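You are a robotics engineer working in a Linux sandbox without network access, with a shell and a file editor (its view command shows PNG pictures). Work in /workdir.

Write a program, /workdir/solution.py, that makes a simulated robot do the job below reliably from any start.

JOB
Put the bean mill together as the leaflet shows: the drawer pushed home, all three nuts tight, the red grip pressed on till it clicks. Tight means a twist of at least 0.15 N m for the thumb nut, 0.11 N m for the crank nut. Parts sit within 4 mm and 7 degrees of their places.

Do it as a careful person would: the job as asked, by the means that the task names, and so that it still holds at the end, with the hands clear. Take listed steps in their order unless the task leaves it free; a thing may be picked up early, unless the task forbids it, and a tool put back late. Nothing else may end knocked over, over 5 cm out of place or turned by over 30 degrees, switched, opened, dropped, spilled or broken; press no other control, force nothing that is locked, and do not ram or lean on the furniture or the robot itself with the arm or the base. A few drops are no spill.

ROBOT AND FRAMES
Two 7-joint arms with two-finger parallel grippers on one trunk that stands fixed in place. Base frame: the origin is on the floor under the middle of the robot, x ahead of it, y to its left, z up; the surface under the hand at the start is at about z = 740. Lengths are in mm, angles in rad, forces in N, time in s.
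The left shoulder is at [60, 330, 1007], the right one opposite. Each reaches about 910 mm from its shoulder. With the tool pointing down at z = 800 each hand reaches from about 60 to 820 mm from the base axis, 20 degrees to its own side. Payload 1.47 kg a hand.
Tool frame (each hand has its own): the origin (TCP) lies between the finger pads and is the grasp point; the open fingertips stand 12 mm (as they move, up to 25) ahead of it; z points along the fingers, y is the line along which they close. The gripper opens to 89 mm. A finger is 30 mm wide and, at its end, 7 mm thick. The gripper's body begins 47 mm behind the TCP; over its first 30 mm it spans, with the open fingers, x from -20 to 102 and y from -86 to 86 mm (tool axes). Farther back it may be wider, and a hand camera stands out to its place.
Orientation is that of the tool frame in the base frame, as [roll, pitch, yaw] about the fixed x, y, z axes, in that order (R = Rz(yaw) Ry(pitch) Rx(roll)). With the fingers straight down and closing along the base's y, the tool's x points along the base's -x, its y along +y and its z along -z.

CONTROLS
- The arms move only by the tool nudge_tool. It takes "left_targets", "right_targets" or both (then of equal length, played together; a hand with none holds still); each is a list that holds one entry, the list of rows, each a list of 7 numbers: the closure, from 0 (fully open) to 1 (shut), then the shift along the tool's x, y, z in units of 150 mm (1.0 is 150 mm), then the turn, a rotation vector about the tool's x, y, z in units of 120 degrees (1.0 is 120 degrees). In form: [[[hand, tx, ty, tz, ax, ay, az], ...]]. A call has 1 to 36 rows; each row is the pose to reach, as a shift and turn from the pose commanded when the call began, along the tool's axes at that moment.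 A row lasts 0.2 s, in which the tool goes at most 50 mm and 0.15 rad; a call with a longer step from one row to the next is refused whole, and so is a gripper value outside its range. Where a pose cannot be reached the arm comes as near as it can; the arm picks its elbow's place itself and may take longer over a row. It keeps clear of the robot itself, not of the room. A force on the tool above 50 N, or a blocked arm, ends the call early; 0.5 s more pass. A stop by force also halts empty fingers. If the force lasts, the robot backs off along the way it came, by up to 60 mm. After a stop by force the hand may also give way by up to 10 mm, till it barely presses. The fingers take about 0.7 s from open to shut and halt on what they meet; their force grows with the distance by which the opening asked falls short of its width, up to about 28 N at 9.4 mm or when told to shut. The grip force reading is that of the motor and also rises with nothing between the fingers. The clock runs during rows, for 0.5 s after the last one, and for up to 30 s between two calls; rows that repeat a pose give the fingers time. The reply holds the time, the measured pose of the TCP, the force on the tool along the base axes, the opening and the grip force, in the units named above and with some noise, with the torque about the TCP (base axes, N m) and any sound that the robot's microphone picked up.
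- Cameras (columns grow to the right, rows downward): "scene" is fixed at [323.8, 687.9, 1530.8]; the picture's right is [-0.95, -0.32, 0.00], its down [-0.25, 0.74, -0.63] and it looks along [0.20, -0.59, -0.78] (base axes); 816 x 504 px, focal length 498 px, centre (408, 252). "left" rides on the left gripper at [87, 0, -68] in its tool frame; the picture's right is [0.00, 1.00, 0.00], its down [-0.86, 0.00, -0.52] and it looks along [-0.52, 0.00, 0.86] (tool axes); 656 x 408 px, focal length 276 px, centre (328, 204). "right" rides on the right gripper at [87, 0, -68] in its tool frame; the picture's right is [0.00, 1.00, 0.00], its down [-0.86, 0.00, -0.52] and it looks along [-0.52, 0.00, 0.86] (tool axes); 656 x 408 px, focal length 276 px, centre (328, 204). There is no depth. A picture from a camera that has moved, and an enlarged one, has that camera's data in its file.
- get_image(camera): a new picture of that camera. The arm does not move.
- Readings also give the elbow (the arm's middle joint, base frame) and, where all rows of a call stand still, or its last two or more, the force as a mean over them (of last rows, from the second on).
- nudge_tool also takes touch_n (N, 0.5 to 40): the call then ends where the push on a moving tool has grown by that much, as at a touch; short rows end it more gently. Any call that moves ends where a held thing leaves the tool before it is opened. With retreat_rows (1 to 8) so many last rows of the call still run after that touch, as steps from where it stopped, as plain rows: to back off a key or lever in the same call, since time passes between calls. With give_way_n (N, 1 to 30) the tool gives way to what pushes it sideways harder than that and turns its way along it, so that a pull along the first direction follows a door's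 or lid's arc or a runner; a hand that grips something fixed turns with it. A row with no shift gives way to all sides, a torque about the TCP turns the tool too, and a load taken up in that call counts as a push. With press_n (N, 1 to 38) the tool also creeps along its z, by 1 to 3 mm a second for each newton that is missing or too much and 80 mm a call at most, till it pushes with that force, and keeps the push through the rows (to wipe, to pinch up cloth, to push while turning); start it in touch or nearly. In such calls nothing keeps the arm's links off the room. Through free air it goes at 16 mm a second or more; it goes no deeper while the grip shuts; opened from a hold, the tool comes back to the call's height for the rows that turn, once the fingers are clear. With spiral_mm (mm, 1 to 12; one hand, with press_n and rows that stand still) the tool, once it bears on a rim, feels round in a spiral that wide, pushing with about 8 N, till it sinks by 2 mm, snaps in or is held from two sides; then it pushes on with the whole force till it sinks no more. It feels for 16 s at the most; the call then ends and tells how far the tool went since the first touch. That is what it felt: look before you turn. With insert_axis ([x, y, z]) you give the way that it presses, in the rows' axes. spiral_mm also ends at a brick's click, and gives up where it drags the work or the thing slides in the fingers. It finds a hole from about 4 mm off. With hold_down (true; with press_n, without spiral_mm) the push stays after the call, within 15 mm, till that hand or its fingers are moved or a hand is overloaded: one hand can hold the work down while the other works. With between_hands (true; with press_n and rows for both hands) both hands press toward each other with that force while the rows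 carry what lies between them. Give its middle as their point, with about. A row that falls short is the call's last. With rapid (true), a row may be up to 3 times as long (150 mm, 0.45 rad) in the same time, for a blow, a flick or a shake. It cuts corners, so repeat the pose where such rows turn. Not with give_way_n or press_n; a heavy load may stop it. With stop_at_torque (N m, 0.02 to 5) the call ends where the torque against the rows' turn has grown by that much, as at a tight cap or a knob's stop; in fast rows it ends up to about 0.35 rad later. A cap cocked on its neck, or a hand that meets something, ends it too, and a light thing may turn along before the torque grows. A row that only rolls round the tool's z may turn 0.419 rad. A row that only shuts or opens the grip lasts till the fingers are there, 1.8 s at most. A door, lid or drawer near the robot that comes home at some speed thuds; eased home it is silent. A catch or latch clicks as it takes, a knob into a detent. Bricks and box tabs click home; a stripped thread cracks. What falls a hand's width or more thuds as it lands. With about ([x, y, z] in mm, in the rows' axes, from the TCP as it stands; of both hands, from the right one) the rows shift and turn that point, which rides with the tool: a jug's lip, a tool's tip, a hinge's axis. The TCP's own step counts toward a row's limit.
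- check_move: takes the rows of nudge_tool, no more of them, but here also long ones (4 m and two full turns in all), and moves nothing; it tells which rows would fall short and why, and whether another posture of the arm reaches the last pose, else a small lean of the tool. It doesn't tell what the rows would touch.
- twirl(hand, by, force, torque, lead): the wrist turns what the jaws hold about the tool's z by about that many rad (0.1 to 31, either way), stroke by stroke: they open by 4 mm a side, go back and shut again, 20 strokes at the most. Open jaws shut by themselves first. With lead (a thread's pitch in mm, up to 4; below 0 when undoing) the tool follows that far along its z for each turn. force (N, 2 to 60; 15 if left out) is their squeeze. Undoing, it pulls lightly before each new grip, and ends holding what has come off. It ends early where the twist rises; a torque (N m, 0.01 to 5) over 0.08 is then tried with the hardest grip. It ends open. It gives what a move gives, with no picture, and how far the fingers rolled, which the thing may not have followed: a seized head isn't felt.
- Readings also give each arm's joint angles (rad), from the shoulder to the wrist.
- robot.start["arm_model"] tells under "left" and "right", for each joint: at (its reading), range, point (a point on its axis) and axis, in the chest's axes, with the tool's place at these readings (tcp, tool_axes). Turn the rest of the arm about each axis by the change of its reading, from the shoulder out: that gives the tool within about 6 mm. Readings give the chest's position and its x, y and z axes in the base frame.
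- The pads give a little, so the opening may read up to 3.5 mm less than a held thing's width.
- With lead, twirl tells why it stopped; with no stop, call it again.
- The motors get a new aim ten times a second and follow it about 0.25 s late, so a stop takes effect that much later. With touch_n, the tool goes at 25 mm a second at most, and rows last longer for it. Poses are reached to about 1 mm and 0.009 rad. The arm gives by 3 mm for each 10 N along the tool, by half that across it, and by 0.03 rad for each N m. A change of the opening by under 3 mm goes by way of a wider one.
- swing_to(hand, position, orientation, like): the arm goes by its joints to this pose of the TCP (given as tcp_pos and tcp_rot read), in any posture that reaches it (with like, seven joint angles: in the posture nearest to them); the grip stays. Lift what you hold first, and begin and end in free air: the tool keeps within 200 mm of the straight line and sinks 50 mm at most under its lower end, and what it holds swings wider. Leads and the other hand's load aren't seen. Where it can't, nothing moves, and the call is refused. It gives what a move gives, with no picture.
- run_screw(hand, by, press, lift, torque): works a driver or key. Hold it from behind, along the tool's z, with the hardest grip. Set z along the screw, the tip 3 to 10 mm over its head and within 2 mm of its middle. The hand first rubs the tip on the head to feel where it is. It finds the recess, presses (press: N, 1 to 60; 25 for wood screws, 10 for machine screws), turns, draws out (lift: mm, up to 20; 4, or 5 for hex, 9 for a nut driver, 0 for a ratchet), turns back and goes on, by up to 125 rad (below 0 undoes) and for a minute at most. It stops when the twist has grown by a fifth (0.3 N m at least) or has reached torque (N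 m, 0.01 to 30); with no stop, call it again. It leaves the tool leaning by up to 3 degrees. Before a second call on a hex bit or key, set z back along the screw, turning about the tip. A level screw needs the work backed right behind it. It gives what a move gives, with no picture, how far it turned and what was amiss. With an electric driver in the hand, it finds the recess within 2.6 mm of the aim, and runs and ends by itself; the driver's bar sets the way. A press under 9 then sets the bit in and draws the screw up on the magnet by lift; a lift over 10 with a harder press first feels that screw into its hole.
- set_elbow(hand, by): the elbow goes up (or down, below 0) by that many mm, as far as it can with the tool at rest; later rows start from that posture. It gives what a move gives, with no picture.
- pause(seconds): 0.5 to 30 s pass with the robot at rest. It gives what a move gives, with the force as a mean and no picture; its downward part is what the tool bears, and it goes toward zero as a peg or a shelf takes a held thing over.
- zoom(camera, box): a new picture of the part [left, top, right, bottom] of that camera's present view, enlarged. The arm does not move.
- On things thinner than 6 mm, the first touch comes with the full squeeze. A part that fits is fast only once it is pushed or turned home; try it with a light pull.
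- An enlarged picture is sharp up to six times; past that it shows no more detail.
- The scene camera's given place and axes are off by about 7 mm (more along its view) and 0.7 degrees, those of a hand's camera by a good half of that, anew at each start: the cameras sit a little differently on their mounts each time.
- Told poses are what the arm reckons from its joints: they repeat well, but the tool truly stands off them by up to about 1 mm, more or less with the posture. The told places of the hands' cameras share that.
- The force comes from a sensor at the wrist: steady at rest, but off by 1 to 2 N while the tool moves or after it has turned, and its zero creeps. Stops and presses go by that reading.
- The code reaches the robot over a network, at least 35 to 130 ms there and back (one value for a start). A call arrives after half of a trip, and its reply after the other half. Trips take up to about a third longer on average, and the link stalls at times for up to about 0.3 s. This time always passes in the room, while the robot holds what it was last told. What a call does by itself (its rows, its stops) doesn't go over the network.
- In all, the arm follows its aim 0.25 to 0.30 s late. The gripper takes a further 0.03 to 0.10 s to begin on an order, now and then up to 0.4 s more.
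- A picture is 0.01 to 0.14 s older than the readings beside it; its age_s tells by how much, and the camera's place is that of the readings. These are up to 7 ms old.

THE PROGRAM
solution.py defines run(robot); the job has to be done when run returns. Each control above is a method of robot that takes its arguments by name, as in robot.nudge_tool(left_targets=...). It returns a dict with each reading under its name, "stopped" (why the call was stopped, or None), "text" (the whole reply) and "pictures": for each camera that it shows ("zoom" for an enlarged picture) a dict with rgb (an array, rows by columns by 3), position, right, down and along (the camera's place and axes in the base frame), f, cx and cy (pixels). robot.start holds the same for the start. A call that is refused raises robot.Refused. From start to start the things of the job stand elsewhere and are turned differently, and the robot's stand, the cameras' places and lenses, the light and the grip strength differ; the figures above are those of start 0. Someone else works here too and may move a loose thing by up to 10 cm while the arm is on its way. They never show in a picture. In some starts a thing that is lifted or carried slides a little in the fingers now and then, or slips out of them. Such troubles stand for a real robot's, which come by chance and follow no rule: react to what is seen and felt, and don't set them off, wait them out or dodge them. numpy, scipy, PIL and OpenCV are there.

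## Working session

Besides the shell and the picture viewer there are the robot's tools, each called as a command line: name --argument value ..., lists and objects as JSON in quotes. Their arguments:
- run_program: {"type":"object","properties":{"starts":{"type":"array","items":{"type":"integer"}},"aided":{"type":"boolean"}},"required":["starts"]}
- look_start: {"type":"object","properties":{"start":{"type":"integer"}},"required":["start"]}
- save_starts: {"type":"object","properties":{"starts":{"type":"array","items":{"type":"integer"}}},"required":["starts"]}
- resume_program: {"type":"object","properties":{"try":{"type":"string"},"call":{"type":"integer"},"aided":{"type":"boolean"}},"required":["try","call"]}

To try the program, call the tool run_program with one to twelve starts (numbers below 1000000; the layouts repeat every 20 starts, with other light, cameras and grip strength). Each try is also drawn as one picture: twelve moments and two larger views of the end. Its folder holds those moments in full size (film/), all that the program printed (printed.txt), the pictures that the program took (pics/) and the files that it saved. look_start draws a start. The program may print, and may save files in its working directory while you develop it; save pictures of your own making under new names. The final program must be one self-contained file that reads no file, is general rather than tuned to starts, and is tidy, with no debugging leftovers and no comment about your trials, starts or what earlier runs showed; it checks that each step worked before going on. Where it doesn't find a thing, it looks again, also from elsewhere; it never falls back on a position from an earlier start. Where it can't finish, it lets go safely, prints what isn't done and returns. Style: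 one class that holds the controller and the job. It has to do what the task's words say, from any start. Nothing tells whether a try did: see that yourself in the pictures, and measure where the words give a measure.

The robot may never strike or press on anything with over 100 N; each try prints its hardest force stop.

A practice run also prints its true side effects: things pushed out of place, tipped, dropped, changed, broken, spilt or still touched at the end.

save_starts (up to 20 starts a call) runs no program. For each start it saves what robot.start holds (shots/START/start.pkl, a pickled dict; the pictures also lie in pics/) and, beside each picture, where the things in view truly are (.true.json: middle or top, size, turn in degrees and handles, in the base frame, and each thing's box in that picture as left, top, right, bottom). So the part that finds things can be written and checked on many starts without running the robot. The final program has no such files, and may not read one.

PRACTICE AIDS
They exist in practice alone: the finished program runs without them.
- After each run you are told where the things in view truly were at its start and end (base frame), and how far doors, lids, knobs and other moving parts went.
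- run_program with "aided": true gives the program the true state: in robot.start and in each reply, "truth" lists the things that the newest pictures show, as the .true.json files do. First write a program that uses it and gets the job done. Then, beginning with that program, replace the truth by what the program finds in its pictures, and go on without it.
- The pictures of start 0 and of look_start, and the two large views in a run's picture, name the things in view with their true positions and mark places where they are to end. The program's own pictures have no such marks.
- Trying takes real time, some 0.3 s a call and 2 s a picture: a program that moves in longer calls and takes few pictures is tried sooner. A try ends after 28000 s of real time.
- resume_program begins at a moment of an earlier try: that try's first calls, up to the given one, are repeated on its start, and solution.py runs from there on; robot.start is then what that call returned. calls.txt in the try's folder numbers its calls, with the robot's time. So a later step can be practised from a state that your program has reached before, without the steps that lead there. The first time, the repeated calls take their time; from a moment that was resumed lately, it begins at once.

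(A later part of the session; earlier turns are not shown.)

```bash
cd /workdir; cat src/h_job.py
```

```text
    # ------------------------------------------------------------------------------ the drawer

    def measure_stand(self, hand):
        """Measures the stand with the hand that is to work on it, since each arm errs in its own way."""
        stand = self.thing("stand")
        view = self.look(hand, points_of(stand))
        guesses = [stand.pose @ at(yaw=angle) for angle in np.linspace(-0.045, 0.045, 7)]
        if not self.refit(stand, [view], (3, 3, 0, 0, 0, 0.02), 8, guesses):
            raise RuntimeError("the stand is not where it was")
        return view

    def peer(self, hand, near, target):
        """Carries the held part to where, around a tool pose, the camera sees most of some points past it."""
        part = self.held[hand]

        def open_view(pose):
            view = self.camera_at(hand, pose)
            seen = in_sight(target, view.camera[:3, 3], [body(part.shape, pose @ part.grasp)])
            seen &= in_frame(view, project(view, target))
            return seen.mean() + 2 * (self.slack(hand, [pose])[0] > 0) - 0.15 * (length((pose - near)[:2, 3]) > 100)

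        back, side = unit(near[:3, 0] * (-1, -1, 0)), near[:3, 1]
        self.travel(hand, max(self.cleared(hand, [nudged(near, a * back + b * side) for a, b in PEERS]), key=open_view))

    def clear_drawer_way(self):
        """Sets aside the parts in front of the slot, and slides the stand off what must stay where it is."""
        stand, drawer = self.thing("stand"), self.thing("drawer")
        way = np.vstack([carry(at(0, y, 15), drawer.shape.cloud) for y in (-97, -60)])
        way = carry(stand.pose, np.vstack([way, surface(box(-48, 48, -138, -60, 30, 75), 5)]))
        movable = [thing for thing in self.things if thing.name not in ("leaflet", "block", "spindle")]
        fixed, own = cKDTree(self.cloud(movable)), points_of(stand)[::5]

        def room(shift):
            return min(7, fixed.query(np.vstack([way, own]) + shift, distance_upper_bound=8)[0].min())

        shift = max([np.zeros(3), *sorted(disc(LEEWAY, 4) + stand.home - stand.pose[:3, 3], key=length)], key=room)
        taboo = np.vstack([way + shift, own + shift]) if shift.any() else way
        for part in self.standing([stand] if shift.any() else [stand, drawer]):
            if part.name in SEATS and part.name != "spindle" and cKDTree(taboo).query(points_of(part))[0].min() < 7:
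                self.set_aside(part, part.pose[:2, 3], taboo)
        if length(shift) > 5 and not self.slide(stand, [nudged(stand.pose, shift)]):
            raise RuntimeError("no hand can slide the stand")

    def drawer_at(self, out, height=0.0):
        return self.thing("stand").pose @ SEATS["drawer"].pose @ at(0, -out, height)

    def put_in_drawer(self):
        hand, _ = self.fetch("drawer", [SEATS["drawer"].pose @ at(y=-90)], 80)
        stand, drawer = self.thing("stand"), self.held[hand]
        self.peer(hand, self.drawer_at(90, 60) @ inverse(drawer.grasp), carry(stand.pose, stand.shape.points))
        self.measure_stand(hand)
        self.look_at_load(hand)
        self.travel(hand, self.drawer_at(90, 60) @ inverse(drawer.grasp))
        if self.carry_to(hand, [self.drawer_at(90, 55), self.drawer_at(90, 9)], 5, touch_n=5):
            raise RuntimeError("something lies in front of the slot")
        for height in (1.5, 1.5, 0, 3):
            self.look_at_load(hand)
            self.hover(hand, self.drawer_at(89, height))
            self.carry_to(hand, [self.drawer_at(42, height)], 3, touch_n=4)
            if length(drawer.pose[:2, 3] - self.drawer_at(42)[:2, 3]) < 12:
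                break
            self.carry_to(hand, [self.drawer_at(89, height)], 5)
        else:
            raise RuntimeError("the drawer does not go into its slot")
        self.shift(hand, (0, 0, -4), 1, touch_n=3)
        self.let_go(hand, 45)
        drawer.fitted = True

    def push_drawer_home(self):
        """Pushes the knob with the edges of the fingers."""
        drawer = self.thing("drawer")
        ways = [at(0, -78, 11, yaw) @ DOWN @ at(z=-fingertip(6)) for yaw in (-PI / 2, PI / 2)]
        cost, hand, pose = self.easiest(HANDS, [drawer.pose @ way for way in ways], 6, self.cloud([drawer]))
        if cost == np.inf:
            raise RuntimeError("no hand can reach the drawer's knob")
        way, out = inverse(drawer.pose) @ pose, length(drawer.pose[:2, 3] - self.drawer_at(0)[:2, 3])
        self.make_room_for(hand)
        self.asked[hand] = 6
        self.travel(hand, self.drawer_at(out + 9, 45) @ way)
        if self.follow(hand, [self.drawer_at(out + 9) @ way], 5, touch_n=6)["stopped"]:
            raise RuntimeError("the fingers met something in front of the drawer")
        self.follow(hand, [self.drawer_at(8) @ way], 4, touch_n=5)
        self.follow(hand, [self.drawer_at(-6) @ way], 1, touch_n=4)
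        self.follow(hand, [self.drawer_at(12) @ way, self.drawer_at(12, 150) @ way, self.drawer_at(40, 170) @ way])
        self.open_to(hand, FULLY_OPEN)
        drawer.pose = self.drawer_at(0)
        views = [self.measure_stand(hand), self.look(hand, carry(drawer.pose, [(0, -50, 20)]), 40)]
        self.refit(drawer, views, (1, 1, 0, 0, 0, 0.005), 1, [self.drawer_at(out) for out in range(45)])
        if length(drawer.pose[:2, 3] - self.drawer_at(0)[:2, 3]) > 3:
            raise RuntimeError("the drawer is not home")

    # -------------------------------------------------------------------------------- stacking

    def on_course(self, name, goal, height):
        """The pose of a part on its way down to a pose on the stand, at a height above that."""
        pose = raised(self.thing("stand").pose @ goal, height)
        if name == "grip":
            pose[:2, 3] = carry(self.thing("crank").pose, (CRANK_ARM, 0, 20))[:2]
        elif height >= SEATS[name].on_spindle:
            spindle = self.thing("spindle")
            pose[:2, 3] = carry(spindle.pose, (0, 0, min(pose[2, 3] - spindle.pose[2, 3], spindle.shape.height)))[:2]
            if SEATS[name].square:
                pose = pose @ at(yaw=wrapped(yaw_of(spindle.pose) - yaw_of(pose), PI / 2))
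        return pose

    def measure_spindle(self, views):
        spindle = self.thing("spindle")
        braced = any(thing.name == "bridge" and thing.fitted for thing in self.things)
        leans = [turn(*tip / spindle.shape.height) for tip in disc(1.3 if braced else 9, 1.3)]
        if not self.refit(spindle, views, (0.5, 0.5, 0.5, 0.02, 0.02, 0.05), 1,
                          [upright(spindle.pose) @ lean for lean in leans], 0.15):
            raise RuntimeError("the spindle is not seen")
        self.refit(spindle, views, (0.3, 0.3, 0.3, 0.005, 0.005, 0.1), 0.6,
                   [spindle.pose @ at(yaw=angle) for angle in np.linspace(-PI / 4, PI / 4, 19)])

    def aim(self, hand, goal):
        """Carries the held part over its place, and measures that place from two sides and then the part."""
        part, stand = self.held[hand], self.thing("stand")
        entry = SEATS[part.name].entry

        def mouth():
            return carry(self.on_course(part.name, goal, entry), surface(box(-22, 22, -22, 22, -30, 0), 50))

        top = self.on_course(part.name, goal, entry + 22) @ inverse(part.grasp)
        self.peer(hand, top, carry(self.on_course(part.name, goal, entry), disc(10, 3)))
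        self.measure_stand(hand)
        views = [self.look(hand, mouth(), 4)]
        self.travel(hand, self.on_course(part.name, goal, entry + 22) @ inverse(part.grasp))
        views.append(self.look(hand, mouth(), 4))
        if part.name == "grip":
            self.measure_crank(views)
        elif entry > SEATS[part.name].on_spindle:
            self.measure_spindle(views)
        else:
            self.refit(stand, views, (1, 1, 0.5, 0, 0, 0.003))
        self.look_at_load(hand)

    def lower(self, hand, goal):
        """Lowers the held part by touch. Where it catches, it is lifted a little and tried a little off."""
        part = self.held[hand]
        way = SEATS[part.name]
        start, end, drift = way.entry + 3.5, way.drop or -4, np.zeros(3)

        def height():
            return part.pose[2, 3] - self.on_course(part.name, goal, 0)[2, 3]

        feelers = [feeler for feeler in FEELERS if way.lever or not feeler[2]]
        for _ in range(len(feelers)):
            ahead, aside, twist = feelers[0]
            tool = self.tool(hand)
            shift = drift + unit(tool[:3, 0] * (1, 1, 0)) * ahead + tool[:3, 1] * aside
            spin = (0, 0, twist and twist / way.lever)
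            levels = [start]
            while levels[-1] > end:
                wary = min(abs(levels[-1] - level) for level in (way.entry, way.on_spindle, 0)) < 5
                levels.append(max(end, levels[-1] - (1.2 if wary else 3)))
            course = [nudged(self.on_course(part.name, goal, level), shift, spin) for level in levels]
            self.hover(hand, course[0])
            free = self.force(hand)
            self.carry_to(hand, course[1:], 4, touch_n=4)
            if height() < way.caught:
                return
            push = (self.force(hand) - free) * (1, 1, 0)
            self.shift(hand, (0, 0, 5), 3)
            if self.look_at_load(hand):
                drift = np.zeros(3)
            elif length(push) > 1.8:
                drift = drift + 0.9 * unit(push)
            else:
                feelers.pop(0)
            start = max(height(), way.caught)
        raise RuntimeError(f"the {part.name} does not go down to its place")

    def check_seated(self, hand, part, pose):
        """Sees that a part sits no higher than it should."""
        part.pose = pose
        view, guesses = self.look(hand, points_of(part), 12), [raised(pose, z) for z in range(-2, 30)]
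        seen = self.refit(part, [view], (0.4, 0.4, 2, 0, 0, 0.03), 0.6, guesses, 0.4 if part.name == "hopper" else 0.15)
        return seen and part.pose[2, 3] - pose[2, 3] < 3.5

    def part_at(self, name, pose):
        """The part of a name that is known to sit at a pose on the stand, if there is one."""
        for part in self.standing():
            x, y, z = part.pose[:3, 3] - carry(self.thing("stand").pose, pose[:3, 3])
            if part.name == name and np.hypot(x, y) < 7 and -10 < z < 3.5 and lean_of(part.pose) < 0.15:
                return part
        return None

    def put_on(self, name, pose):
        """Puts a part on the mill from above, and gives it."""
        way = SEATS[name]
        if way.square:
            pose = pose @ at(yaw=yaw_of(self.thing("spindle").pose) - yaw_of(self.thing("stand").pose))
        step = PI / 2 if way.square else SHAPES[name].symmetry or PI / 12
        goals = [pose @ at(0, 0, way.drop, angle) for angle in np.arange(0, 2 * PI - 0.01, step)]
        hand, goal = self.fetch(name, goals, way.entry - way.drop + 35)
        part, goal = self.held[hand], raised(goal, -way.drop)
        self.aim(hand, goal)
        self.clicked = False
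        self.lower(hand, goal)
        if name == "grip":
            self.press_grip(hand)
        self.let_go(hand, way.entry - way.drop + 25)
        part.pose = self.on_course(name, goal, 0)
        if not (name == "grip" and self.clicked or self.check_seated(hand, part, part.pose)):
            self.forget(part)
            raise RuntimeError(f"the {name} does not sit in its place")
        return part

    def stack(self, name, side=0.0):
        """Sees to it that a part sits on the mill, and gives it."""
        pose = at(yaw=side) @ SEATS[name].pose
        part = self.part_at(name, pose) or self.put_on(name, pose)
        part.fitted = True
        if name == "bridge":
            spindle = self.thing("spindle")
            spindle.pose = upright(spindle.pose)
        return part

    # -------------------------------------------------------------------------------- the nuts

    def twirl_grasp(self, nut, hands):
        way = HOLDS[nut.name]
        return self.easiest(hands, upright(nut.pose) @ grasps(way, 0), way.opening, self.cloud([nut]))

    def screw(self, name, side, angle, torque, hands=HANDS):
        """Turns a nut by an angle, or till it takes a torque, as it must if the angle outruns the thread."""
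        nut, stand, start = self.stack(name, side), self.thing("stand"), at(yaw=side) @ SEATS[name].pose
        cost, hand, pose = self.twirl_grasp(nut, hands)
        if cost == np.inf:
            raise RuntimeError(f"no hand can turn the {name}")
        grasp = inverse(upright(nut.pose)) @ pose
        if len(hands) > 1:
            self.make_room_for(hand)
        self.asked[hand] = HOLDS[name].opening
        self.travel(hand, raised(pose, 45))
        self.measure_stand(hand)
        self.refit(nut, [self.look(hand, points_of(nut))], (2, 2, 0, 0, 0, 0), 3)
        goal = upright(nut.pose) @ grasp
        if self.follow(hand, [raised(goal, 20), goal], 5, touch_n=6)["stopped"]:
            raise RuntimeError(f"the fingers met something on the way to the {name}")
        self.settle(hand, goal, (0, 0, 20))
        tight, turned = False, 0.0
        while angle - turned > 0.1 and not tight:
            reply = self.call("twirl", hand=hand, by=min(angle - turned, 30), lead=1, torque=torque)
            self.asked[hand] = self.width(hand)
            turned += max(reply["fingers rolled"], 0.5)
            tight = "torque" in (reply["stopped"] or "")
        sunk = np.clip((stand.pose @ start)[2, 3] - nut.pose[2, 3] + turned / (2 * PI), 0, THREAD)
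        self.shift(hand, (0, 0, 45), 15)
        self.unwind(hand)
        self.measure_stand(hand)
        self.check_seated(hand, nut, raised(stand.pose @ start, -sunk))
        if nut.pose[2, 3] > (stand.pose @ start)[2, 3] - THREAD + 3.5 or not tight and angle > 2 * PI * THREAD:
            self.forget(nut)
            raise RuntimeError(f"the {name} has not gone down its thread")

    def unwind(self, hand):
        """Rolls the wrist back from the end of its range."""
        roll = self.state[f"{hand}_joint angles"][6]
        back = (np.clip(roll, -1.5, 1.5) - roll) * self.arms[hand].sense
        self.play(hand, [self.tool(hand) @ at(yaw=back * k / 6) for k in range(1, 7)])

    def run_down_thumb_nut(self, side):
        """Stops just short of the bridge, which would tip if one nut alone bore on it."""
        sunk = (self.thing("stand").pose @ SEATS["thumb nut"].pose - self.stack("thumb nut", side).pose)[2, 3]
        self.screw("thumb nut", side, 2 * PI * (THREAD - 0.5 - (sunk if sunk > 2.5 else 0)), THUMB_NUT_TORQUE)

    def measure_crank(self, views, turns=np.linspace(-0.06, 0.06, 7)):
        crank = self.thing("crank")
        guesses = [crank.pose @ at(yaw=angle) for angle in turns]
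        if not self.refit(crank, views, (1, 1, 0.5, 0, 0, 0.03), 2, guesses, 0.15):
            raise RuntimeError("the crank is not seen")

    def tighten_crank_nut(self):
        """The crank turns with its nut, so the other hand's shut fingers stand in its way."""
        nut, stand = self.stack("crank nut"), self.thing("stand")
        cloud = np.vstack([self.cloud(), carry(stand.pose @ at(z=188), SWEEP)])
        stops = [stand.pose @ at(yaw=side) @ at(70, 0, 178, yaw) @ DOWN @ turn(y=tilt) @ at(z=-20)
                 for side in np.arange(12) * PI / 6 for lean in (0.9, 1.2) for slant in (-0.6, 0, 0.6)
                 for yaw, tilt in ((slant, lean), (slant + PI, -lean))]
        options = []
        for hand, helper in (HANDS, HANDS[::-1]):
            away = unit(self.arms[helper].points[0] - self.arms[hand].points[0])
            cost, _, stop = self.easiest([helper], [stop for stop in stops if stop[:3, 2] @ away < -0.45], 4, cloud)
            options.append((cost + self.twirl_grasp(nut, [hand])[0], hand, helper, stop))
        cost, hand, helper, stop = min(options, key=lambda option: option[0])
        if cost == np.inf:
            raise RuntimeError("the crank can't be held while its nut is turned")
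        self.make_room_for(helper)
        self.asked[helper] = 4
        self.travel(helper, stop)
        self.screw("crank nut", 0, 70, CRANK_NUT_TORQUE, [hand])
        self.rest(hand)
        self.follow(helper, [self.tool(helper) @ at(z=-30), raised(self.tool(helper) @ at(z=-30), 70)], 15)
        self.rest(helper)

    def find_crank(self):
        """Sees which way the crank points on the stand."""
        crank = self.thing("crank")
        _, hand, pose = self.twirl_grasp(self.stack("crank nut"), HANDS)
        self.make_room_for(hand)
        self.asked[hand] = FULLY_OPEN
        self.travel(hand, raised(pose, 60))
        self.measure_stand(hand)
        crank.pose = upright(crank.pose)
        self.measure_crank([self.look(hand, carry(crank.pose, arc(90, 10)))], np.arange(0, 2 * PI, 0.015))
        return wrapped(yaw_of(crank.pose) - yaw_of(self.thing("stand").pose))

    # -------------------------------------------------------------------------------- the grip

    def press_grip(self, hand):
        """Presses till the grip has clicked; where no click is heard, a light pull tells whether it is fast."""
        for force in (6, 12, 20, 28):
            self.play(hand, [self.tool(hand)] * 10, press_n=force)
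            if self.clicked:
                return
        self.play(hand, [self.tool(hand)] * 10, press_n=1)
        fast = self.shift(hand, (0, 0, 5), 0.5, touch_n=3)["stopped"]
        self.shift(hand, (0, 0, -8), 1, touch_n=5)
        if not fast and not self.clicked:
            raise RuntimeError("the grip does not click on")

    def put_on_grip(self):
        """Turns the crank by its nut till it lies along the bridge, as in the leaflet, and puts the grip on."""
        side = self.find_crank()
        for _ in range(2):
            if abs(side) > 0.1:
                self.screw("crank nut", 0, side % (2 * PI), CRANK_NUT_TORQUE)
                side = self.find_crank()
        self.put_on("grip", at(yaw=side) @ SEATS["grip"].pose).fitted = True

    # --------------------------------------------------------------------------------- the job

    def steps(self):
        stacked = ("bush", "ring burr", "spindle", "cone burr", "auger", "hopper", "bridge")
        return [
            ("unfold the arms", self.unfold),
            ("find the parts", self.take_stock),
            ("clear the drawer's way", self.clear_drawer_way),
            ("put in the drawer", self.put_in_drawer),
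            ("push the drawer home", self.push_drawer_home),
            *((f"put on the {name}", self.stack, name) for name in stacked),
            ("put on the first thumb nut", self.stack, "thumb nut", PI),
            ("put on the second thumb nut", self.stack, "thumb nut", 0),
            ("run the first thumb nut down", self.run_down_thumb_nut, PI),
            ("tighten the second thumb nut", self.screw, "thumb nut", 0, 60, THUMB_NUT_TORQUE),
            ("tighten the first thumb nut", self.screw, "thumb nut", PI, 60, THUMB_NUT_TORQUE),
            ("put on the crank", self.stack, "crank"),
            ("put on the crank nut", self.stack, "crank nut"),
            ("tighten the crank nut", self.tighten_crank_nut),
            ("press on the grip", self.put_on_grip),
        ]

    def free_hands(self):
        for hand in sorted(HANDS, key=lambda side: -self.tool(side)[2, 3]):
            if not self.held[hand] and self.asked[hand] == 0:
                self.open_to(hand, min(self.width(hand) + 10, FULLY_OPEN), 2)
            if self.tool(hand)[2, 3] < self.table + 300:
                self.follow(hand, self.cleared(hand, [raised(self.tool(hand), 10)], 8), 10)

    def recover(self):
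        """Gets the hands free after a mishap, and sees what has changed where it happened."""
        hand = max(HANDS, key=lambda side: length(self.tool(side)[:3, 3] - self.rest_pose(side)[:3, 3]))
        place = self.tool(hand)[:2, 3]
        self.free_hands()
        load = self.held[hand]
        if load and load.name != "spindle":
            self.set_aside(load, load.home[:2])
        if not self.held[hand]:
            self.look_around(place)

    def persist(self, action, *arguments):
        """Tries a step several times; tells whether it worked."""
        for attempt in range(6):
            try:
                if attempt:
                    self.recover()
                action(*arguments)
                return True
            except Exception as trouble:
                self.report(f"Trouble: {trouble}.")
        return False

    def report(self, text):
        print(text)

    def withdraw(self):
        self.free_hands()
        for hand in HANDS:
            load = self.held[hand]
            if load:
                self.set_aside(load, load.pose[:2, 3])
        for hand in sorted(HANDS, key=lambda side: -self.tool(side)[2, 3]):
            self.rest(hand)

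    def assemble(self):
        steps = self.steps()
        while steps and self.persist(*steps[0][1:]):
            steps.pop(0)
        self.persist(self.withdraw)
        self.report("Not done: " + "; ".join(step[0] for step in steps) if steps else "The bean mill is assembled.")
```

```bash
cd /workdir; cat build.sh resume.sh dev/none.py dev/devtail.py dev/drop.py dev/lib.py dev/lg.sh dev/sf.py dev/ed.py
```

```text
#!/bin/bash
# build.sh [dev file]: without argument the final program
cd /workdir
if [ -z "$1" ]; then cat src/[a-z]_*.py > solution.py; else cat src/[a-y]_*.py dev/devtail.py "$@" > solution.py; fi
python3 -m py_compile solution.py && wc -l solution.py; date
#!/bin/bash
# resume.sh run call devfile...
cd /workdir
python3 - "$1" "$2" > /tmp/resume.py <<'E'
import sys,zlib,base64
print('RESUME=',repr(base64.b64encode(zlib.compress(open(f'runs/{sys.argv[1]}/state{sys.argv[2]}.pkl','rb').read())).decode()));print('RESUME_N=',sys.argv[2])
E
shift 2; ./build.sh /tmp/resume.py "$@"


# ---------------- development only
import pickle,time,zlib,base64,traceback
np.set_printoptions(suppress=True,linewidth=200,precision=2)
def show(p): return f"{p[:3,3].round(1)} yaw {np.degrees(yaw_of(p)):.1f} lean {np.degrees(lean_of(p)):.1f}"
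NAMES={'mill stand':('stand',(0,10)),'meal drawer':('drawer',(0,9.5)),'bearing bush':('bush',(0,0)),'mill spindle':('spindle',(0,0)),'cone burr':('cone burr',(0,0)),'ring burr':('ring burr',(0,0)),'feed auger':('auger',(0,0)),'bean hopper':('hopper',(0,0)),'bearing bridge':('bridge',(0,0)),'mill crank':('crank',(-37,0)),'thumb nut':('thumb nut',(0,0)),'crank nut':('crank nut',(0,0)),'crank grip':('grip',(0,0)),'spindle block':('block',(-24,0))}
def true_pose(t):
    n,o=NAMES[t['name']];return n,at(*t['centre'][:2],t['foot_top_z'][0],np.radians(t['yaw']))@at(*o)
LEAF=SHAPES['leaflet']
def things_from_truth(truth):
    T=[SimpleNamespace(name=a,shape=SHAPES[a],pose=p,fitted=False) for a,p in [true_pose(t) for t in truth if t['name'] in NAMES]]
    return T+[SimpleNamespace(name='leaflet',shape=LEAF,pose=at(*t['centre'][:2],740,np.radians(t['yaw'])),fitted=False) for t in truth if t['name']=='mill leaflet']
LOG=[];D=SimpleNamespace(n=0,pics=0,views=[],fits=[])
def log(*a):
    s=' '.join(str(x) for x in a)
    with open('log.txt','a') as f: f.write(s+'\n')
def rel(a,b):
    d,r=difference(a,b);return f"{d.round(1)} {np.degrees(r).round(1)}"
class Dev(BeanMill):
    k=0
    def call(self,control,**a):
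        try: return super().call(control,**a)
        except RuntimeError as e:
            if 'refused' in str(e): log('  REFUSED',str(e)[:300])
            raise
        finally: self.note(control,a,self.state)
    def note(self,control,a,r):
        D.n+=1
        extra=[l for l in r['text'].split('\n') if not l.startswith(('left','right','chest','time_s','stopped','picture','truth')) and l.strip()]
        if control in('zoom','get_image'):
            D.pics+=1
            if any('sound' in l or 'hear' in l for l in extra): log('  PIC',extra)
            return
        h=a.get('hand') or ('left' if 'left_targets' in a else 'right')
        opts=' '.join(f'{k}={v:.3g}' for k,v in a.items() if 'targets' not in k and k not in('hand','like','position','orientation','insert_axis'))
        f=sys._getframe(2)
        while f.f_code.co_name in('play','follow','shift','carry_to','call'): f=f.f_back
        log(f"  #{D.n} t{r.get('time_s',0):.0f} {f.f_code.co_name} {h[0]} {self.tool(h)[:3,3].round(1)} w{self.width(h)} F{self.force(h).round(1)}"+(f" T{np.round(self.state[h+'_wrist_torque'],2)}" if control=='twirl' else '')+(f" J{np.round(self.state[h+'_joint angles'],1)} e{self.state[h+'_elbow'][2]:.0f}" if f.f_code.co_name in('travel','unwind') else ''),opts,(r['stopped'] or '').replace('the force on the tool changed by as much as was asked','TOUCH').split('; the commanded')[0],' | '.join(extra)[:300])
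    def look(self,hand,*a,**k):
        v=super().look(hand,*a,**k);v.number=D.pics;D.last=v
        D.views.append(dict(call=D.n,held=self.held[hand] and (self.held[hand].name,self.held[hand].grasp),t=self.state['time_s'],number=D.pics,hand=hand,tool=self.tool(hand),width=self.width(hand),correction=self.correction[hand],things=[(t.name,t.pose) for t in self.things],truth=self.state.get('truth'),step=self.k))
        return v
    def refit(self,thing,views,*a,**k):
        before=thing.pose;ok=super().refit(thing,views,*a,**k);self.tell(thing,views,before,ok);return ok
    def look_at_load(self,hand):
        part=self.held[hand];before=part.pose;slid=super().look_at_load(hand);self.tell(part,[D.last],before,'SLID' if slid else 'same');return slid
    def tell(self,thing,views,before,ok):
        err=self.error(thing.name,thing.pose)
        log(f" fit {thing.name} in {sys._getframe(2).f_code.co_name} pics {[v.number for v in views]} {'ok' if ok is True else ok or 'FAILED'} {agreement(thing.shape,thing.pose,views):.2f} moved {rel(before,thing.pose)} -> {show(thing.pose)}"+err)
        D.fits.append(dict(name=thing.name,pics=[v.number for v in views],pose=thing.pose,before=before,ok=ok,held=bool(self.holder(thing)),where=sys._getframe(2).f_code.co_name))
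    def add(self,name,pose): log(' found',name,show(pose));return super().add(name,pose)
    def plan(self,part,*a):
        t=time.time();plan=super().plan(part,*a)
        log(f' plan {part.name} {time.time()-t:.1f}s',plan and f'{plan.hand} cost {plan.cost:.1f} tilt {PI-lean_of(plan.grasp):.2f} goal {show(plan.goal)}');return plan
    def examine(self,name,guess):
        s,p=super().examine(name,guess);log(f' examine {name} pics..{D.pics} guess {show(guess)} -> {s:.2f} {show(p)}'+self.error(name,p))
        D.fits.append(dict(name=name,pics=[D.pics-2,D.pics-1,D.pics],pose=p,before=guess,ok=s,held=False,where='examine'));return s,p
    def forget(self,t): log(' forget',t.name);super().forget(t)
    def calibrate(self,h,least): ok=super().calibrate(h,least);log(' calibrate',h,ok,rel(np.eye(4),self.correction[h]));return ok
    def error(self,name,pose):
        T=[t for t in self.state.get('truth') or [] if t['name'] in NAMES and NAMES[t['name']][0]==name]
        if not T: return ''
        t=min(T,key=lambda t:length(t['centre']-pose[:3,3]));q=true_pose(t)[1];form=SHAPES[name]
        mid=carry(pose,(*-np.array(NAMES[t['name']][1]),form.height/2))
        return f" ERR {(mid-t['centre']).round(1)} yaw {np.degrees(wrapped(yaw_of(pose)-yaw_of(q),form.symmetry or 1e-9)):.0f} truetilt {t['tilt']}"
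    def report(self,text): log('!!',text,'' if isinstance(sys.exception(),(RuntimeError,type(None))) else traceback.format_exc());print(f"t{self.state['time_s']:.0f} k{self.k}",text[:90])
    def steps(self): return super().steps()[self.k:globals().get('STOP')]
    def persist(self,action,*a):
        if self.k>1: self.save()
        log('=== STEP',self.k,action.__name__,*a,f'real {time.time()-T0:.0f}');ok=super().persist(action,*a);self.k+=1;return ok
    def save(self):
        d={k:v for k,v in self.__dict__.items() if k!='robot'}
        d['state']={k:v for k,v in self.state.items() if k!='pictures'}
        for v in self.lenses.values(): v.channels=v.free=None;v.fields={}
        for t in self.things: t.shape=None
        pickle.dump(d,open(f'state{D.n}.pkl','wb'))
        for t in self.things: t.shape=SHAPES[t.name]
        log('SAVED',D.n)
    @classmethod
    def begin(cls,robot):
        if 'RESUME' in globals():
            m=cls.__new__(cls);m.__dict__=pickle.loads(zlib.decompress(base64.b64decode(RESUME)));m.robot=robot;m.state.update(robot.start);D.n=RESUME_N
            for t in m.things: t.shape=SHAPES[t.name]
            return m
        return cls(robot)
import sys;T0=time.time()
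def main(m): m.assemble()
def run(robot):
    m=Dev.begin(robot)
    try: main(m)
    except Exception:
        log(traceback.format_exc());print(traceback.format_exc()[-600:])
    pickle.dump((D.views,D.fits,robot.start.get('truth')),open('log.pkl','wb'))
def main(m):
    m.unfold();m.k=1;m.take_stock();m.k=2
    key=int(abs(m.thing('stand').pose[0,3])*100);rng=np.random.default_rng(key)
    names=['thumb nut']+list(rng.permutation(['bush','cone burr','auger','crank nut','grip','ring burr','crank']))[:3]
    for name in map(str,names):
        m.save();log('=== DROP',name,f'real {time.time()-T0:.0f}')
        try:
            part=m.thing(name,False);home=part.pose
            places=m.free_places(part,[UPRIGHT],(.7*home[0,3]+.3*m.thing('stand').pose[0,3],home[1,3]),np.empty((0,3)))[0]
            goals=[raised(p,45)@at(yaw=a)@turn(y=1.45)@at(yaw=b) for p in places[:2] for a in np.arange(8)*PI/4 for b in np.arange(8)*PI/4]
            plan=m.pick_up(part,goals,60)
            if not plan: log('no plan');continue
            h=plan.hand;m.travel(h,plan.goal@inverse(part.grasp));m.shift(h,(0,0,-40),3,touch_n=4);m.shift(h,(0,0,rng.uniform(1,25)));m.let_go(h,60);m.forget(part)
            m.look_around(part.pose[:2,3])
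        except RuntimeError as e: log('!! setup',e);m.recover()
        def right():
            for _ in range(6):
                part=m.thing(name,False)
                if m.stands(part.pose): print(name,'stands',m.error(name,part.pose));return
                print(name,'lean',round(np.degrees(lean_of(part.pose))),m.error(name,part.pose))
                if not (m.set_aside(part,BETWEEN_HANDS) or m.thin_out(part)): break
            print(name,'NOT RAISED')
        for k in range(3):
            try:
                if k: m.recover()
                right();break
            except RuntimeError as e:
                m.report(str(e))
                if 'to be found' in str(e): return
import glob,sys,pickle,time,json
sys.path.insert(0,'/workdir/dev')
for _f in sorted(glob.glob('/workdir/src/[a-y]_*.py')):
    pass
exec(compile(''.join(open(f).read() for f in sorted(glob.glob('/workdir/src/[a-y]_*.py'))),'/workdir/solution.py','exec'))
from mont import mont
np.set_printoptions(suppress=True,linewidth=200,precision=2)
def corr(x): return at(*x[:3])@turn(*x[3:6])
def rgb_of(v):
    M=np.array([[1/3,1,.5],[1/3,-1,.5],[1/3,0,-1]])
    return np.clip(np.exp(v.channels@np.linalg.inv(M))-12,0,255)
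def draw(v,things,others=(),crop=None,gam=.6):
    im=(255*(rgb_of(v)[...,::-1]/255.)**gam).astype(np.uint8).copy();P=[]
    for form,pose in things:
        for _,(p,t) in sighted(form,pose,[v]): P.append(project(v,carry(pose,p)))
    P=np.vstack(P) if P else np.zeros((0,2))
    if crop and len(P):
        c=(P.min(0)+P.max(0))/2;s=crop/((P.max(0)-P.min(0)).max()*1.2+10)
        A=np.array([[s,0,crop/2-s*c[0]],[0,s,crop/2-s*c[1]]]);im=cv2.warpAffine(im,A,(crop,crop),flags=cv2.INTER_CUBIC);P=P*s+A[:,2]
    elif crop: im=cv2.resize(im,(crop,crop*408//656))
    for u,w in P: cv2.circle(im,(int(u*16),int(w*16)),14,(255,0,255),-1,cv2.LINE_AA,4)
    return im[::-1,::-1].copy()
def show(p): return f"{p[:3,3].round(2)} yaw {np.degrees(yaw_of(p)):.1f} lean {np.degrees(lean_of(p)):.1f}"
NAMES={'mill stand':('stand',(0,10)),'meal drawer':('drawer',(0,9.5)),'bearing bush':('bush',(0,0)),'mill spindle':('spindle',(0,0)),'cone burr':('cone burr',(0,0)),'ring burr':('ring burr',(0,0)),'feed auger':('auger',(0,0)),'bean hopper':('hopper',(0,0)),'bearing bridge':('bridge',(0,0)),'mill crank':('crank',(-37,0)),'thumb nut':('thumb nut',(0,0)),'crank nut':('crank nut',(0,0)),'crank grip':('grip',(0,0)),'spindle block':('block',(-24,0))}
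def true_pose(t):
    n,o=NAMES[t['name']];return n,at(*t['centre'][:2],t['foot_top_z'][0],np.radians(t['yaw']))@at(*o)
def load_pic(run,n):
    f=glob.glob(f'{run}/pics/{n:03d}_*.png')[0];p=json.load(open(f[:-4]+'.json'));p['rgb']=cv2.imread(f)[...,::-1];return p
def load_log(run):
    log,truth=pickle.load(open(run+'/log.pkl','rb'))
    F=[f for f in sorted(glob.glob(run+'/pics/*.png')) if '/000_' not in f]
    assert len(F)==len(log),(len(F),len(log))
    for e,f in zip(log,F): e['n']=int(f.split('/')[-1][:3])
    return log,truth
exec(open('/workdir/dev/devtail.py').read().split('LOG=[]')[0])
def load_run(run):
    views,fits,truth=pickle.load(open(run+'/log.pkl','rb'))[:3]
    F=[f for f in sorted(glob.glob(run+'/pics/*.png'),key=lambda f:int(f.split('/')[-1].split('_')[0])) if '/000_' not in f]
    F=F[len(F)-len(views):]
    def view(e):
        f=F[e['number']-1];p=json.load(open(f[:-4]+'.json'));p['rgb']=cv2.imread(f)[...,::-1]
        assert length(np.array(p['position'])-carry(e['tool'],(87,0,-68)))<25
        v=make_view(p,e['correction']);v.tool=e['tool'];v.hand=e['hand'];v.number=e['number']
        v.covers=[body(finger_shape(e['width']),e['tool'])]+[body(SHAPES[n],q) for n,q in e['things'] if n in SHAPES];return v
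    return {e['number']:e for e in views},view,fits,truth
def mosaic(vs,s=.7):
    X,Y=np.mgrid[960:170:-1/s,620:-480:-1/s];P=np.stack([X,Y,X*0+748],-1);best=np.full(X.shape,1e9);M=np.zeros(X.shape+(3,),np.uint8)
    for v in vs:
        px=project(v,P);d=np.where(in_frame(v,px),length(P-v.camera[:3,3]),1e9);k=d<best;best[k]=d[k];M[k]=sample((255*(rgb_of(v)[...,::-1]/255)**.6).astype(np.uint8),px)[k]
    return M,lambda p:np.c_[(620-p[:,1])*s,(960-p[:,0])*s].astype(np.int32)
#!/bin/bash
# lg.sh run from to : log lines between two patterns
awk "/$2/,/$3/" /workdir/runs/$1/log.txt | grep -v -e ' settle ' -e genexpr -e SAVED | sed -e 's/  */ /g' -e 's/stopped in row \([0-9]*\) ([a-z]* hand):/r\1/' -e 's/truetilt/tt/' -e 's/touch_n/tn/' -e 's/\[ /[/g' -e 's/ \]/]/g' | cut -c1-${4:-210}
# sf.py run:pic[:c] ... draw the (last) fit made on these pictures
exec(open('/workdir/dev/lib.py').read())
ims=[];R={}
for a in sys.argv[1:]:
    run,n,*o=a.split(':');n=int(n)
    run=glob.glob(f'/workdir/runs/{run.split("_")[0]}_start{run.split("_")[1]}')[0]
    if run not in R: R[run]=load_run(run)
    V,view,fits,truth=R[run];v=view(V[n]);F=[f for f in fits if n in f['pics']]
    im=draw(v,[(SHAPES[f['name']],f['pose']) for f in F[-1:]] if 'n' not in o else [])
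    cv2.putText(im,a,(5,20),0,.6,(0,0,255),2);ims.append(im)
c=3 if len(ims)>4 else 2
while len(ims)%c: ims.append(ims[0]*0)
im=np.vstack([np.hstack(ims[i:i+c]) for i in range(0,len(ims),c)])
if c==3: im=cv2.resize(im,None,fx=.78,fy=.78,interpolation=cv2.INTER_AREA)
cv2.imwrite('/tmp/a.png',im)
def sub(p,a,b):
    p='/workdir/'+p;s=open(p).read();assert s.count(a)==1,(p,a,s.count(a));open(p,'w').write(s.replace(a,b))
def between(p,a,b,new):
    p='/workdir/'+p;s=open(p).read();i=s.index(a);j=s.index(b,i) if b else len(s);open(p,'w').write(s[:i]+new+s[j:])
```

```bash
cd /workdir; for s in 72 73 75 77 79 84; do echo "== $s"; grep -e ' examine' -e '=== DROP' runs/019_start$s/log.txt | sed -e 's/  */ /g' -e 's/\[ /[/g' -e 's/ \]/]/g' -e 's/guess \[[^]]*\] yaw [-0-9.]* /g/' -e 's/examine //' -e 's/ yaw [-0-9.]*//g' -e 's/truetilt/tt/' | cut -c1-130; done
```

```text
== 72
=== DROP thumb nut real 353
 thumb nut pics..30 glean 90.0 -> 0.65 [513.9 -97.4 740.2] lean 79.3 ERR [-28.5 151.3 -5.4] tt 0
 thumb nut pics..38 glean 180.0 -> 0.40 [483.4 -302.4 754.6] lean 178.9 ERR [-1.6 -0.3 0.1] tt 180
 thumb nut pics..47 glean 93.0 -> 0.49 [327.3 53.1 753.2] lean 90.6 ERR [1.3 -0.4 0.2] tt 90
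 thumb nut pics..56 glean 4.7 -> 0.48 [327.7 38.6 741.5] lean 9.6 ERR [-0.1 -1. 1.9] tt 0
 thumb nut pics..65 glean 0.2 -> 0.48 [328.8 38.6 740.7] lean 5.2 ERR [0.4 -1.1 1.1] tt 0
 thumb nut pics..74 glean 0.1 -> 0.47 [329.4 38.4 739.9] lean 3.4 ERR [0.8 -0.4 0.3] tt 0
=== DROP auger real 1273
 auger pics..82 glean 97.4 -> 0.28 [362.5 571.5 761.6] lean 101.5 ERR [-74. 175.3 0.4] tt 55
 auger pics..85 glean 97.4 -> 0.19 [351.3 534.7 766.1] lean 86.7 ERR [-86.8 128.8 9.] tt 55
 auger pics..88 glean 180.0 -> 0.42 [515. 558.4 723.3] lean 92.8 ERR [78.9 160.9 -35.4] tt 55
=== DROP grip real 1455
 grip pics..96 glean 84.2 -> 0.61 [244.6 -102.9 753.4] lean 90.1 ERR [-1.6 -0.3 1.4] tt 90
 grip pics..105 glean 4.0 -> 0.47 [466.5 -79.5 743.9] lean 3.0 ERR [-1.9 0.2 3.8] tt 0
=== DROP bush real 1669
 bush pics..113 glean 80.2 -> 0.39 [403.6 58.7 741.9] lean 82.0 ERR [69.3 116.3 -6.7] tt 70
 stand pics..121 glean 0.0 -> 0.67 [471.3 48.4 739.9] lean 0.4 ERR [0.9 0.1 -0.1] tt 0
 bush pics..124 glean 82.0 -> 0.71 [412.9 61.8 735.5] lean 86.0 ERR [78.6 119.2 -13.7] tt 70
== 73
=== DROP thumb nut real 328
 thumb nut pics..30 glean 0.0 -> 0.52 [633.1 -291.1 740.3] lean 2.1 ERR [0.2 0.1 0.8] tt 0
=== DROP crank real 470
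 crank pics..38 glean 0.0 -> 0.60 [339.1 -120.7 750.3] lean 175.4 ERR [-0.5 0.3 -15.7] tt 0
 crank pics..47 glean 90.0 -> 0.51 [456.2 -6.4 719.1] lean 94.9 ERR [90.6 57.8 -24.3] tt 0
=== DROP auger real 1175
 auger pics..61 glean 0.0 -> 0.62 [427.4 195.8 740.] lean 0.5 ERR [0.5 -3.1 -0.] tt 0
=== DROP bush real 1292
 spindle pics..69 glean 90.0 -> 0.50 [541.6 -130.4 747.7] lean 26.1 ERR [-20.4 -6.9 -3.3] tt 0
 bush pics..72 glean 0.0 -> 0.36 [647. -154. 753.8] lean 76.9 ERR [-4.9 -0.8 5.2] tt 90
 bush pics..82 glean 80.1 -> 0.58 [399.6 -97.2 746.5] lean 70.4 ERR [0.7 -0.1 0.] tt 70
 crank pics..85 glean 90.0 -> 0.30 [477.2 7.9 746.8] lean 87.7 ERR [114.5 71.1 -4.8] tt 0
 bush pics..94 glean 0.3 -> 0.62 [429.7 -2. 739.4] lean 1.9 ERR [0.1 -2.9 -0.1] tt 0
== 75
=== DROP thumb nut real 356
 spindle pics..30 glean 90.0 -> 0.48 [459.6 86.8 747.5] lean 88.3 ERR [-59.5 170.3 -67.4] tt 0
 thumb nut pics..33 glean 180.0 -> 0.49 [400.3 -113.8 755.5] lean 179.5 ERR [-0.8 -0.8 1.] tt 180
 thumb nut pics..42 glean 93.7 -> 0.55 [421.5 -1.6 754.8] lean 92.9 ERR [0. -0.5 1.4] tt 90
=== DROP auger real 822
 auger pics..54 glean 0.0 -> 0.66 [630.9 216.4 740.] lean 0.7 ERR [-2. -0.6 -0.] tt 0
=== DROP ring burr real 919
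 ring burr pics..63 glean 82.8 -> 0.54 [495.8 346.1 767.5] lean 89.8 ERR [-2.2 0. -0.4] tt 90
 ring burr pics..72 glean 3.8 -> 0.55 [369.4 78.1 739.8] lean 0.9 ERR [-2.4 -0.9 -0.2] tt 0
=== DROP crank nut real 1187
 crank nut pics..80 glean 180.0 -> 0.46 [352. -23.8 756.2] lean 179.5 ERR [0.1 -0.7 -0.3] tt 180
 crank nut pics..89 glean 0.0 -> 0.48 [386.5 -99.2 740.] lean 2.4 ERR [0.1 -0.3 0.5] tt 0
== 77
=== DROP thumb nut real 322
 thumb nut pics..30 glean 82.9 -> 0.50 [500.8 -318.8 753.4] lean 89.0 ERR [-0.7 1.1 0.5] tt 90
 thumb nut pics..39 glean 2.8 -> 0.49 [429.6 100.9 741.] lean 2.7 ERR [-0.3 0.5 1.5] tt 0
=== DROP crank real 554
=== DROP auger real 554
 auger pics..47 glean 0.0 -> 0.67 [589.3 338.5 741.1] lean 0.0 ERR [-0.7 0.5 1.1] tt 0
=== DROP bush real 688
 spindle pics..55 glean 90.0 -> 0.36 [641. -205.5 745.2] lean 3.2 ERR [-0.4 1.5 1.6] tt 0
 bush pics..58 glean 180.0 -> 0.70 [541.7 -322. 760.8] lean 179.6 ERR [-0.3 1.1 0.3] tt 180
 bush pics..67 glean 180.0 -> 0.61 [453.7 -96.2 746.5] lean 70.8 ERR [-0.7 1.2 -0.1] tt 71
 bush pics..76 glean 0.2 -> 0.67 [470.5 -97.5 739.9] lean 1.1 ERR [-0.3 1.4 0.4] tt 0
== 79
=== DROP thumb nut real 360
 thumb nut pics..30 glean 180.0 -> 0.50 [609.2 -281.9 754.2] lean 179.1 ERR [2.3 0.1 -0.3] tt 180
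 thumb nut pics..39 glean 0.0 -> 0.47 [432.2 -43.3 740.3] lean 3.1 ERR [1.4 -1. 0.8] tt 0
=== DROP crank real 701
 crank pics..47 glean 0.0 -> 0.60 [601.5 -173.8 750.3] lean 177.6 ERR [1. -1. -15.] tt 0
 thumb nut pics..56 glean 90.0 -> 0.44 [498.3 146.1 747.2] lean 82.2 ERR [57.9 195.3 1.3] tt 0
 crank pics..59 glean 180.0 -> 0.69 [437.3 -108.1 751.7] lean 170.3 ERR [-0.1 -0. -2.8] tt 171
 bridge pics..66 glean 0.0 -> 0.58 [482. -213.6 749.3] lean 176.0 ERR [0.9 0.5 -20.7] tt 0
 crank pics..75 glean 0.0 -> 0.63 [446.9 -97.1 750.2] lean 177.6 ERR [1.7 -1. -14.8] tt 0
 crank pics..84 glean 90.0 -> 0.36 [579.7 -104. 752.8] lean 91.5 ERR [389.6 -76.1 695.4] tt 0
=== DROP crank nut real 1845
 crank nut pics..97 glean 180.0 -> 0.47 [616.7 -280.2 756.] lean 178.7 ERR [1.9 -0.2 -0.5] tt 180
 crank nut pics..106 glean 90.0 -> 0.38 [567.8 16.3 753.3] lean 90.0 ERR [138. 62.8 -12.7] tt 94
 crank pics..116 glean 90.0 -> 0.36 [503.7 133.4 749.8] lean 85.2 ERR [304.4 84.4 692.9] tt 0
 crank nut pics..119 glean 180.0 -> 0.36 [581.7 130.4 809.5] lean 154.3 ERR [150.2 165.6 35.8] tt 94
 thumb nut pics..126 glean 90.0 -> 0.61 [512.4 189.8 740.3] lean 82.2 ERR [75. 237. -5.7] tt 0
 crank nut pics..129 glean 154.3 -> 0.36 [580.5 127.8 808.5] lean 177.7 ERR [151.3 165.6 34.] tt 94
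=== DROP ring burr real 2746
 ring burr pics..138 glean 90.0 -> 0.56 [525. 163.4 772.7] lean 97.3 ERR [87.9 -125.4 3.] tt 90
== 84
=== DROP thumb nut real 333
 thumb nut pics..30 glean 180.0 -> 0.48 [382. -257.3 754.3] lean 179.1 ERR [-1.1 0.8 -0.2] tt 180
 thumb nut pics..39 glean 180.0 -> 0.43 [338.2 -0.4 754.6] lean 178.2 ERR [0. -0.4 0.1] tt 180
 thumb nut pics..48 glean 92.3 -> 0.52 [435.9 -164.3 752.6] lean 88.3 ERR [-0.6 1.1 -0.2] tt 90
 thumb nut pics..57 glean 2.5 -> 0.48 [367.8 1.8 739.8] lean 4.1 ERR [-0.9 1.4 0.3] tt 0
=== DROP crank nut real 971
 crank nut pics..65 glean 180.0 -> 0.46 [357.9 -101.2 755.6] lean 178.9 ERR [-1.3 0.8 -0.9] tt 180
 crank nut pics..74 glean 0.0 -> 0.46 [388.7 -120.7 739.2] lean 1.9 ERR [-0.6 0.1 -0.3] tt 0
=== DROP cone burr real 1291
 cone burr pics..82 glean 0.0 -> 0.61 [433.8 235.4 740.] lean 0.3 ERR [-0.2 -0.6 0.] tt 0
=== DROP auger real 1381
 auger pics..90 glean 0.0 -> 0.65 [490.9 -21.5 740.] lean 0.2 ERR [-1.1 0.4 -0.] tt 0
```

```bash
cd /workdir/dev; rm -f /tmp/a.png; OMP_NUM_THREADS=1 python3 sf.py 019_72:29 019_72:87 019_72:112 019_72:123 019_73:46 019_75:29 019_79:55 019_79:125 019_79:137
```

```text
(no output)
```

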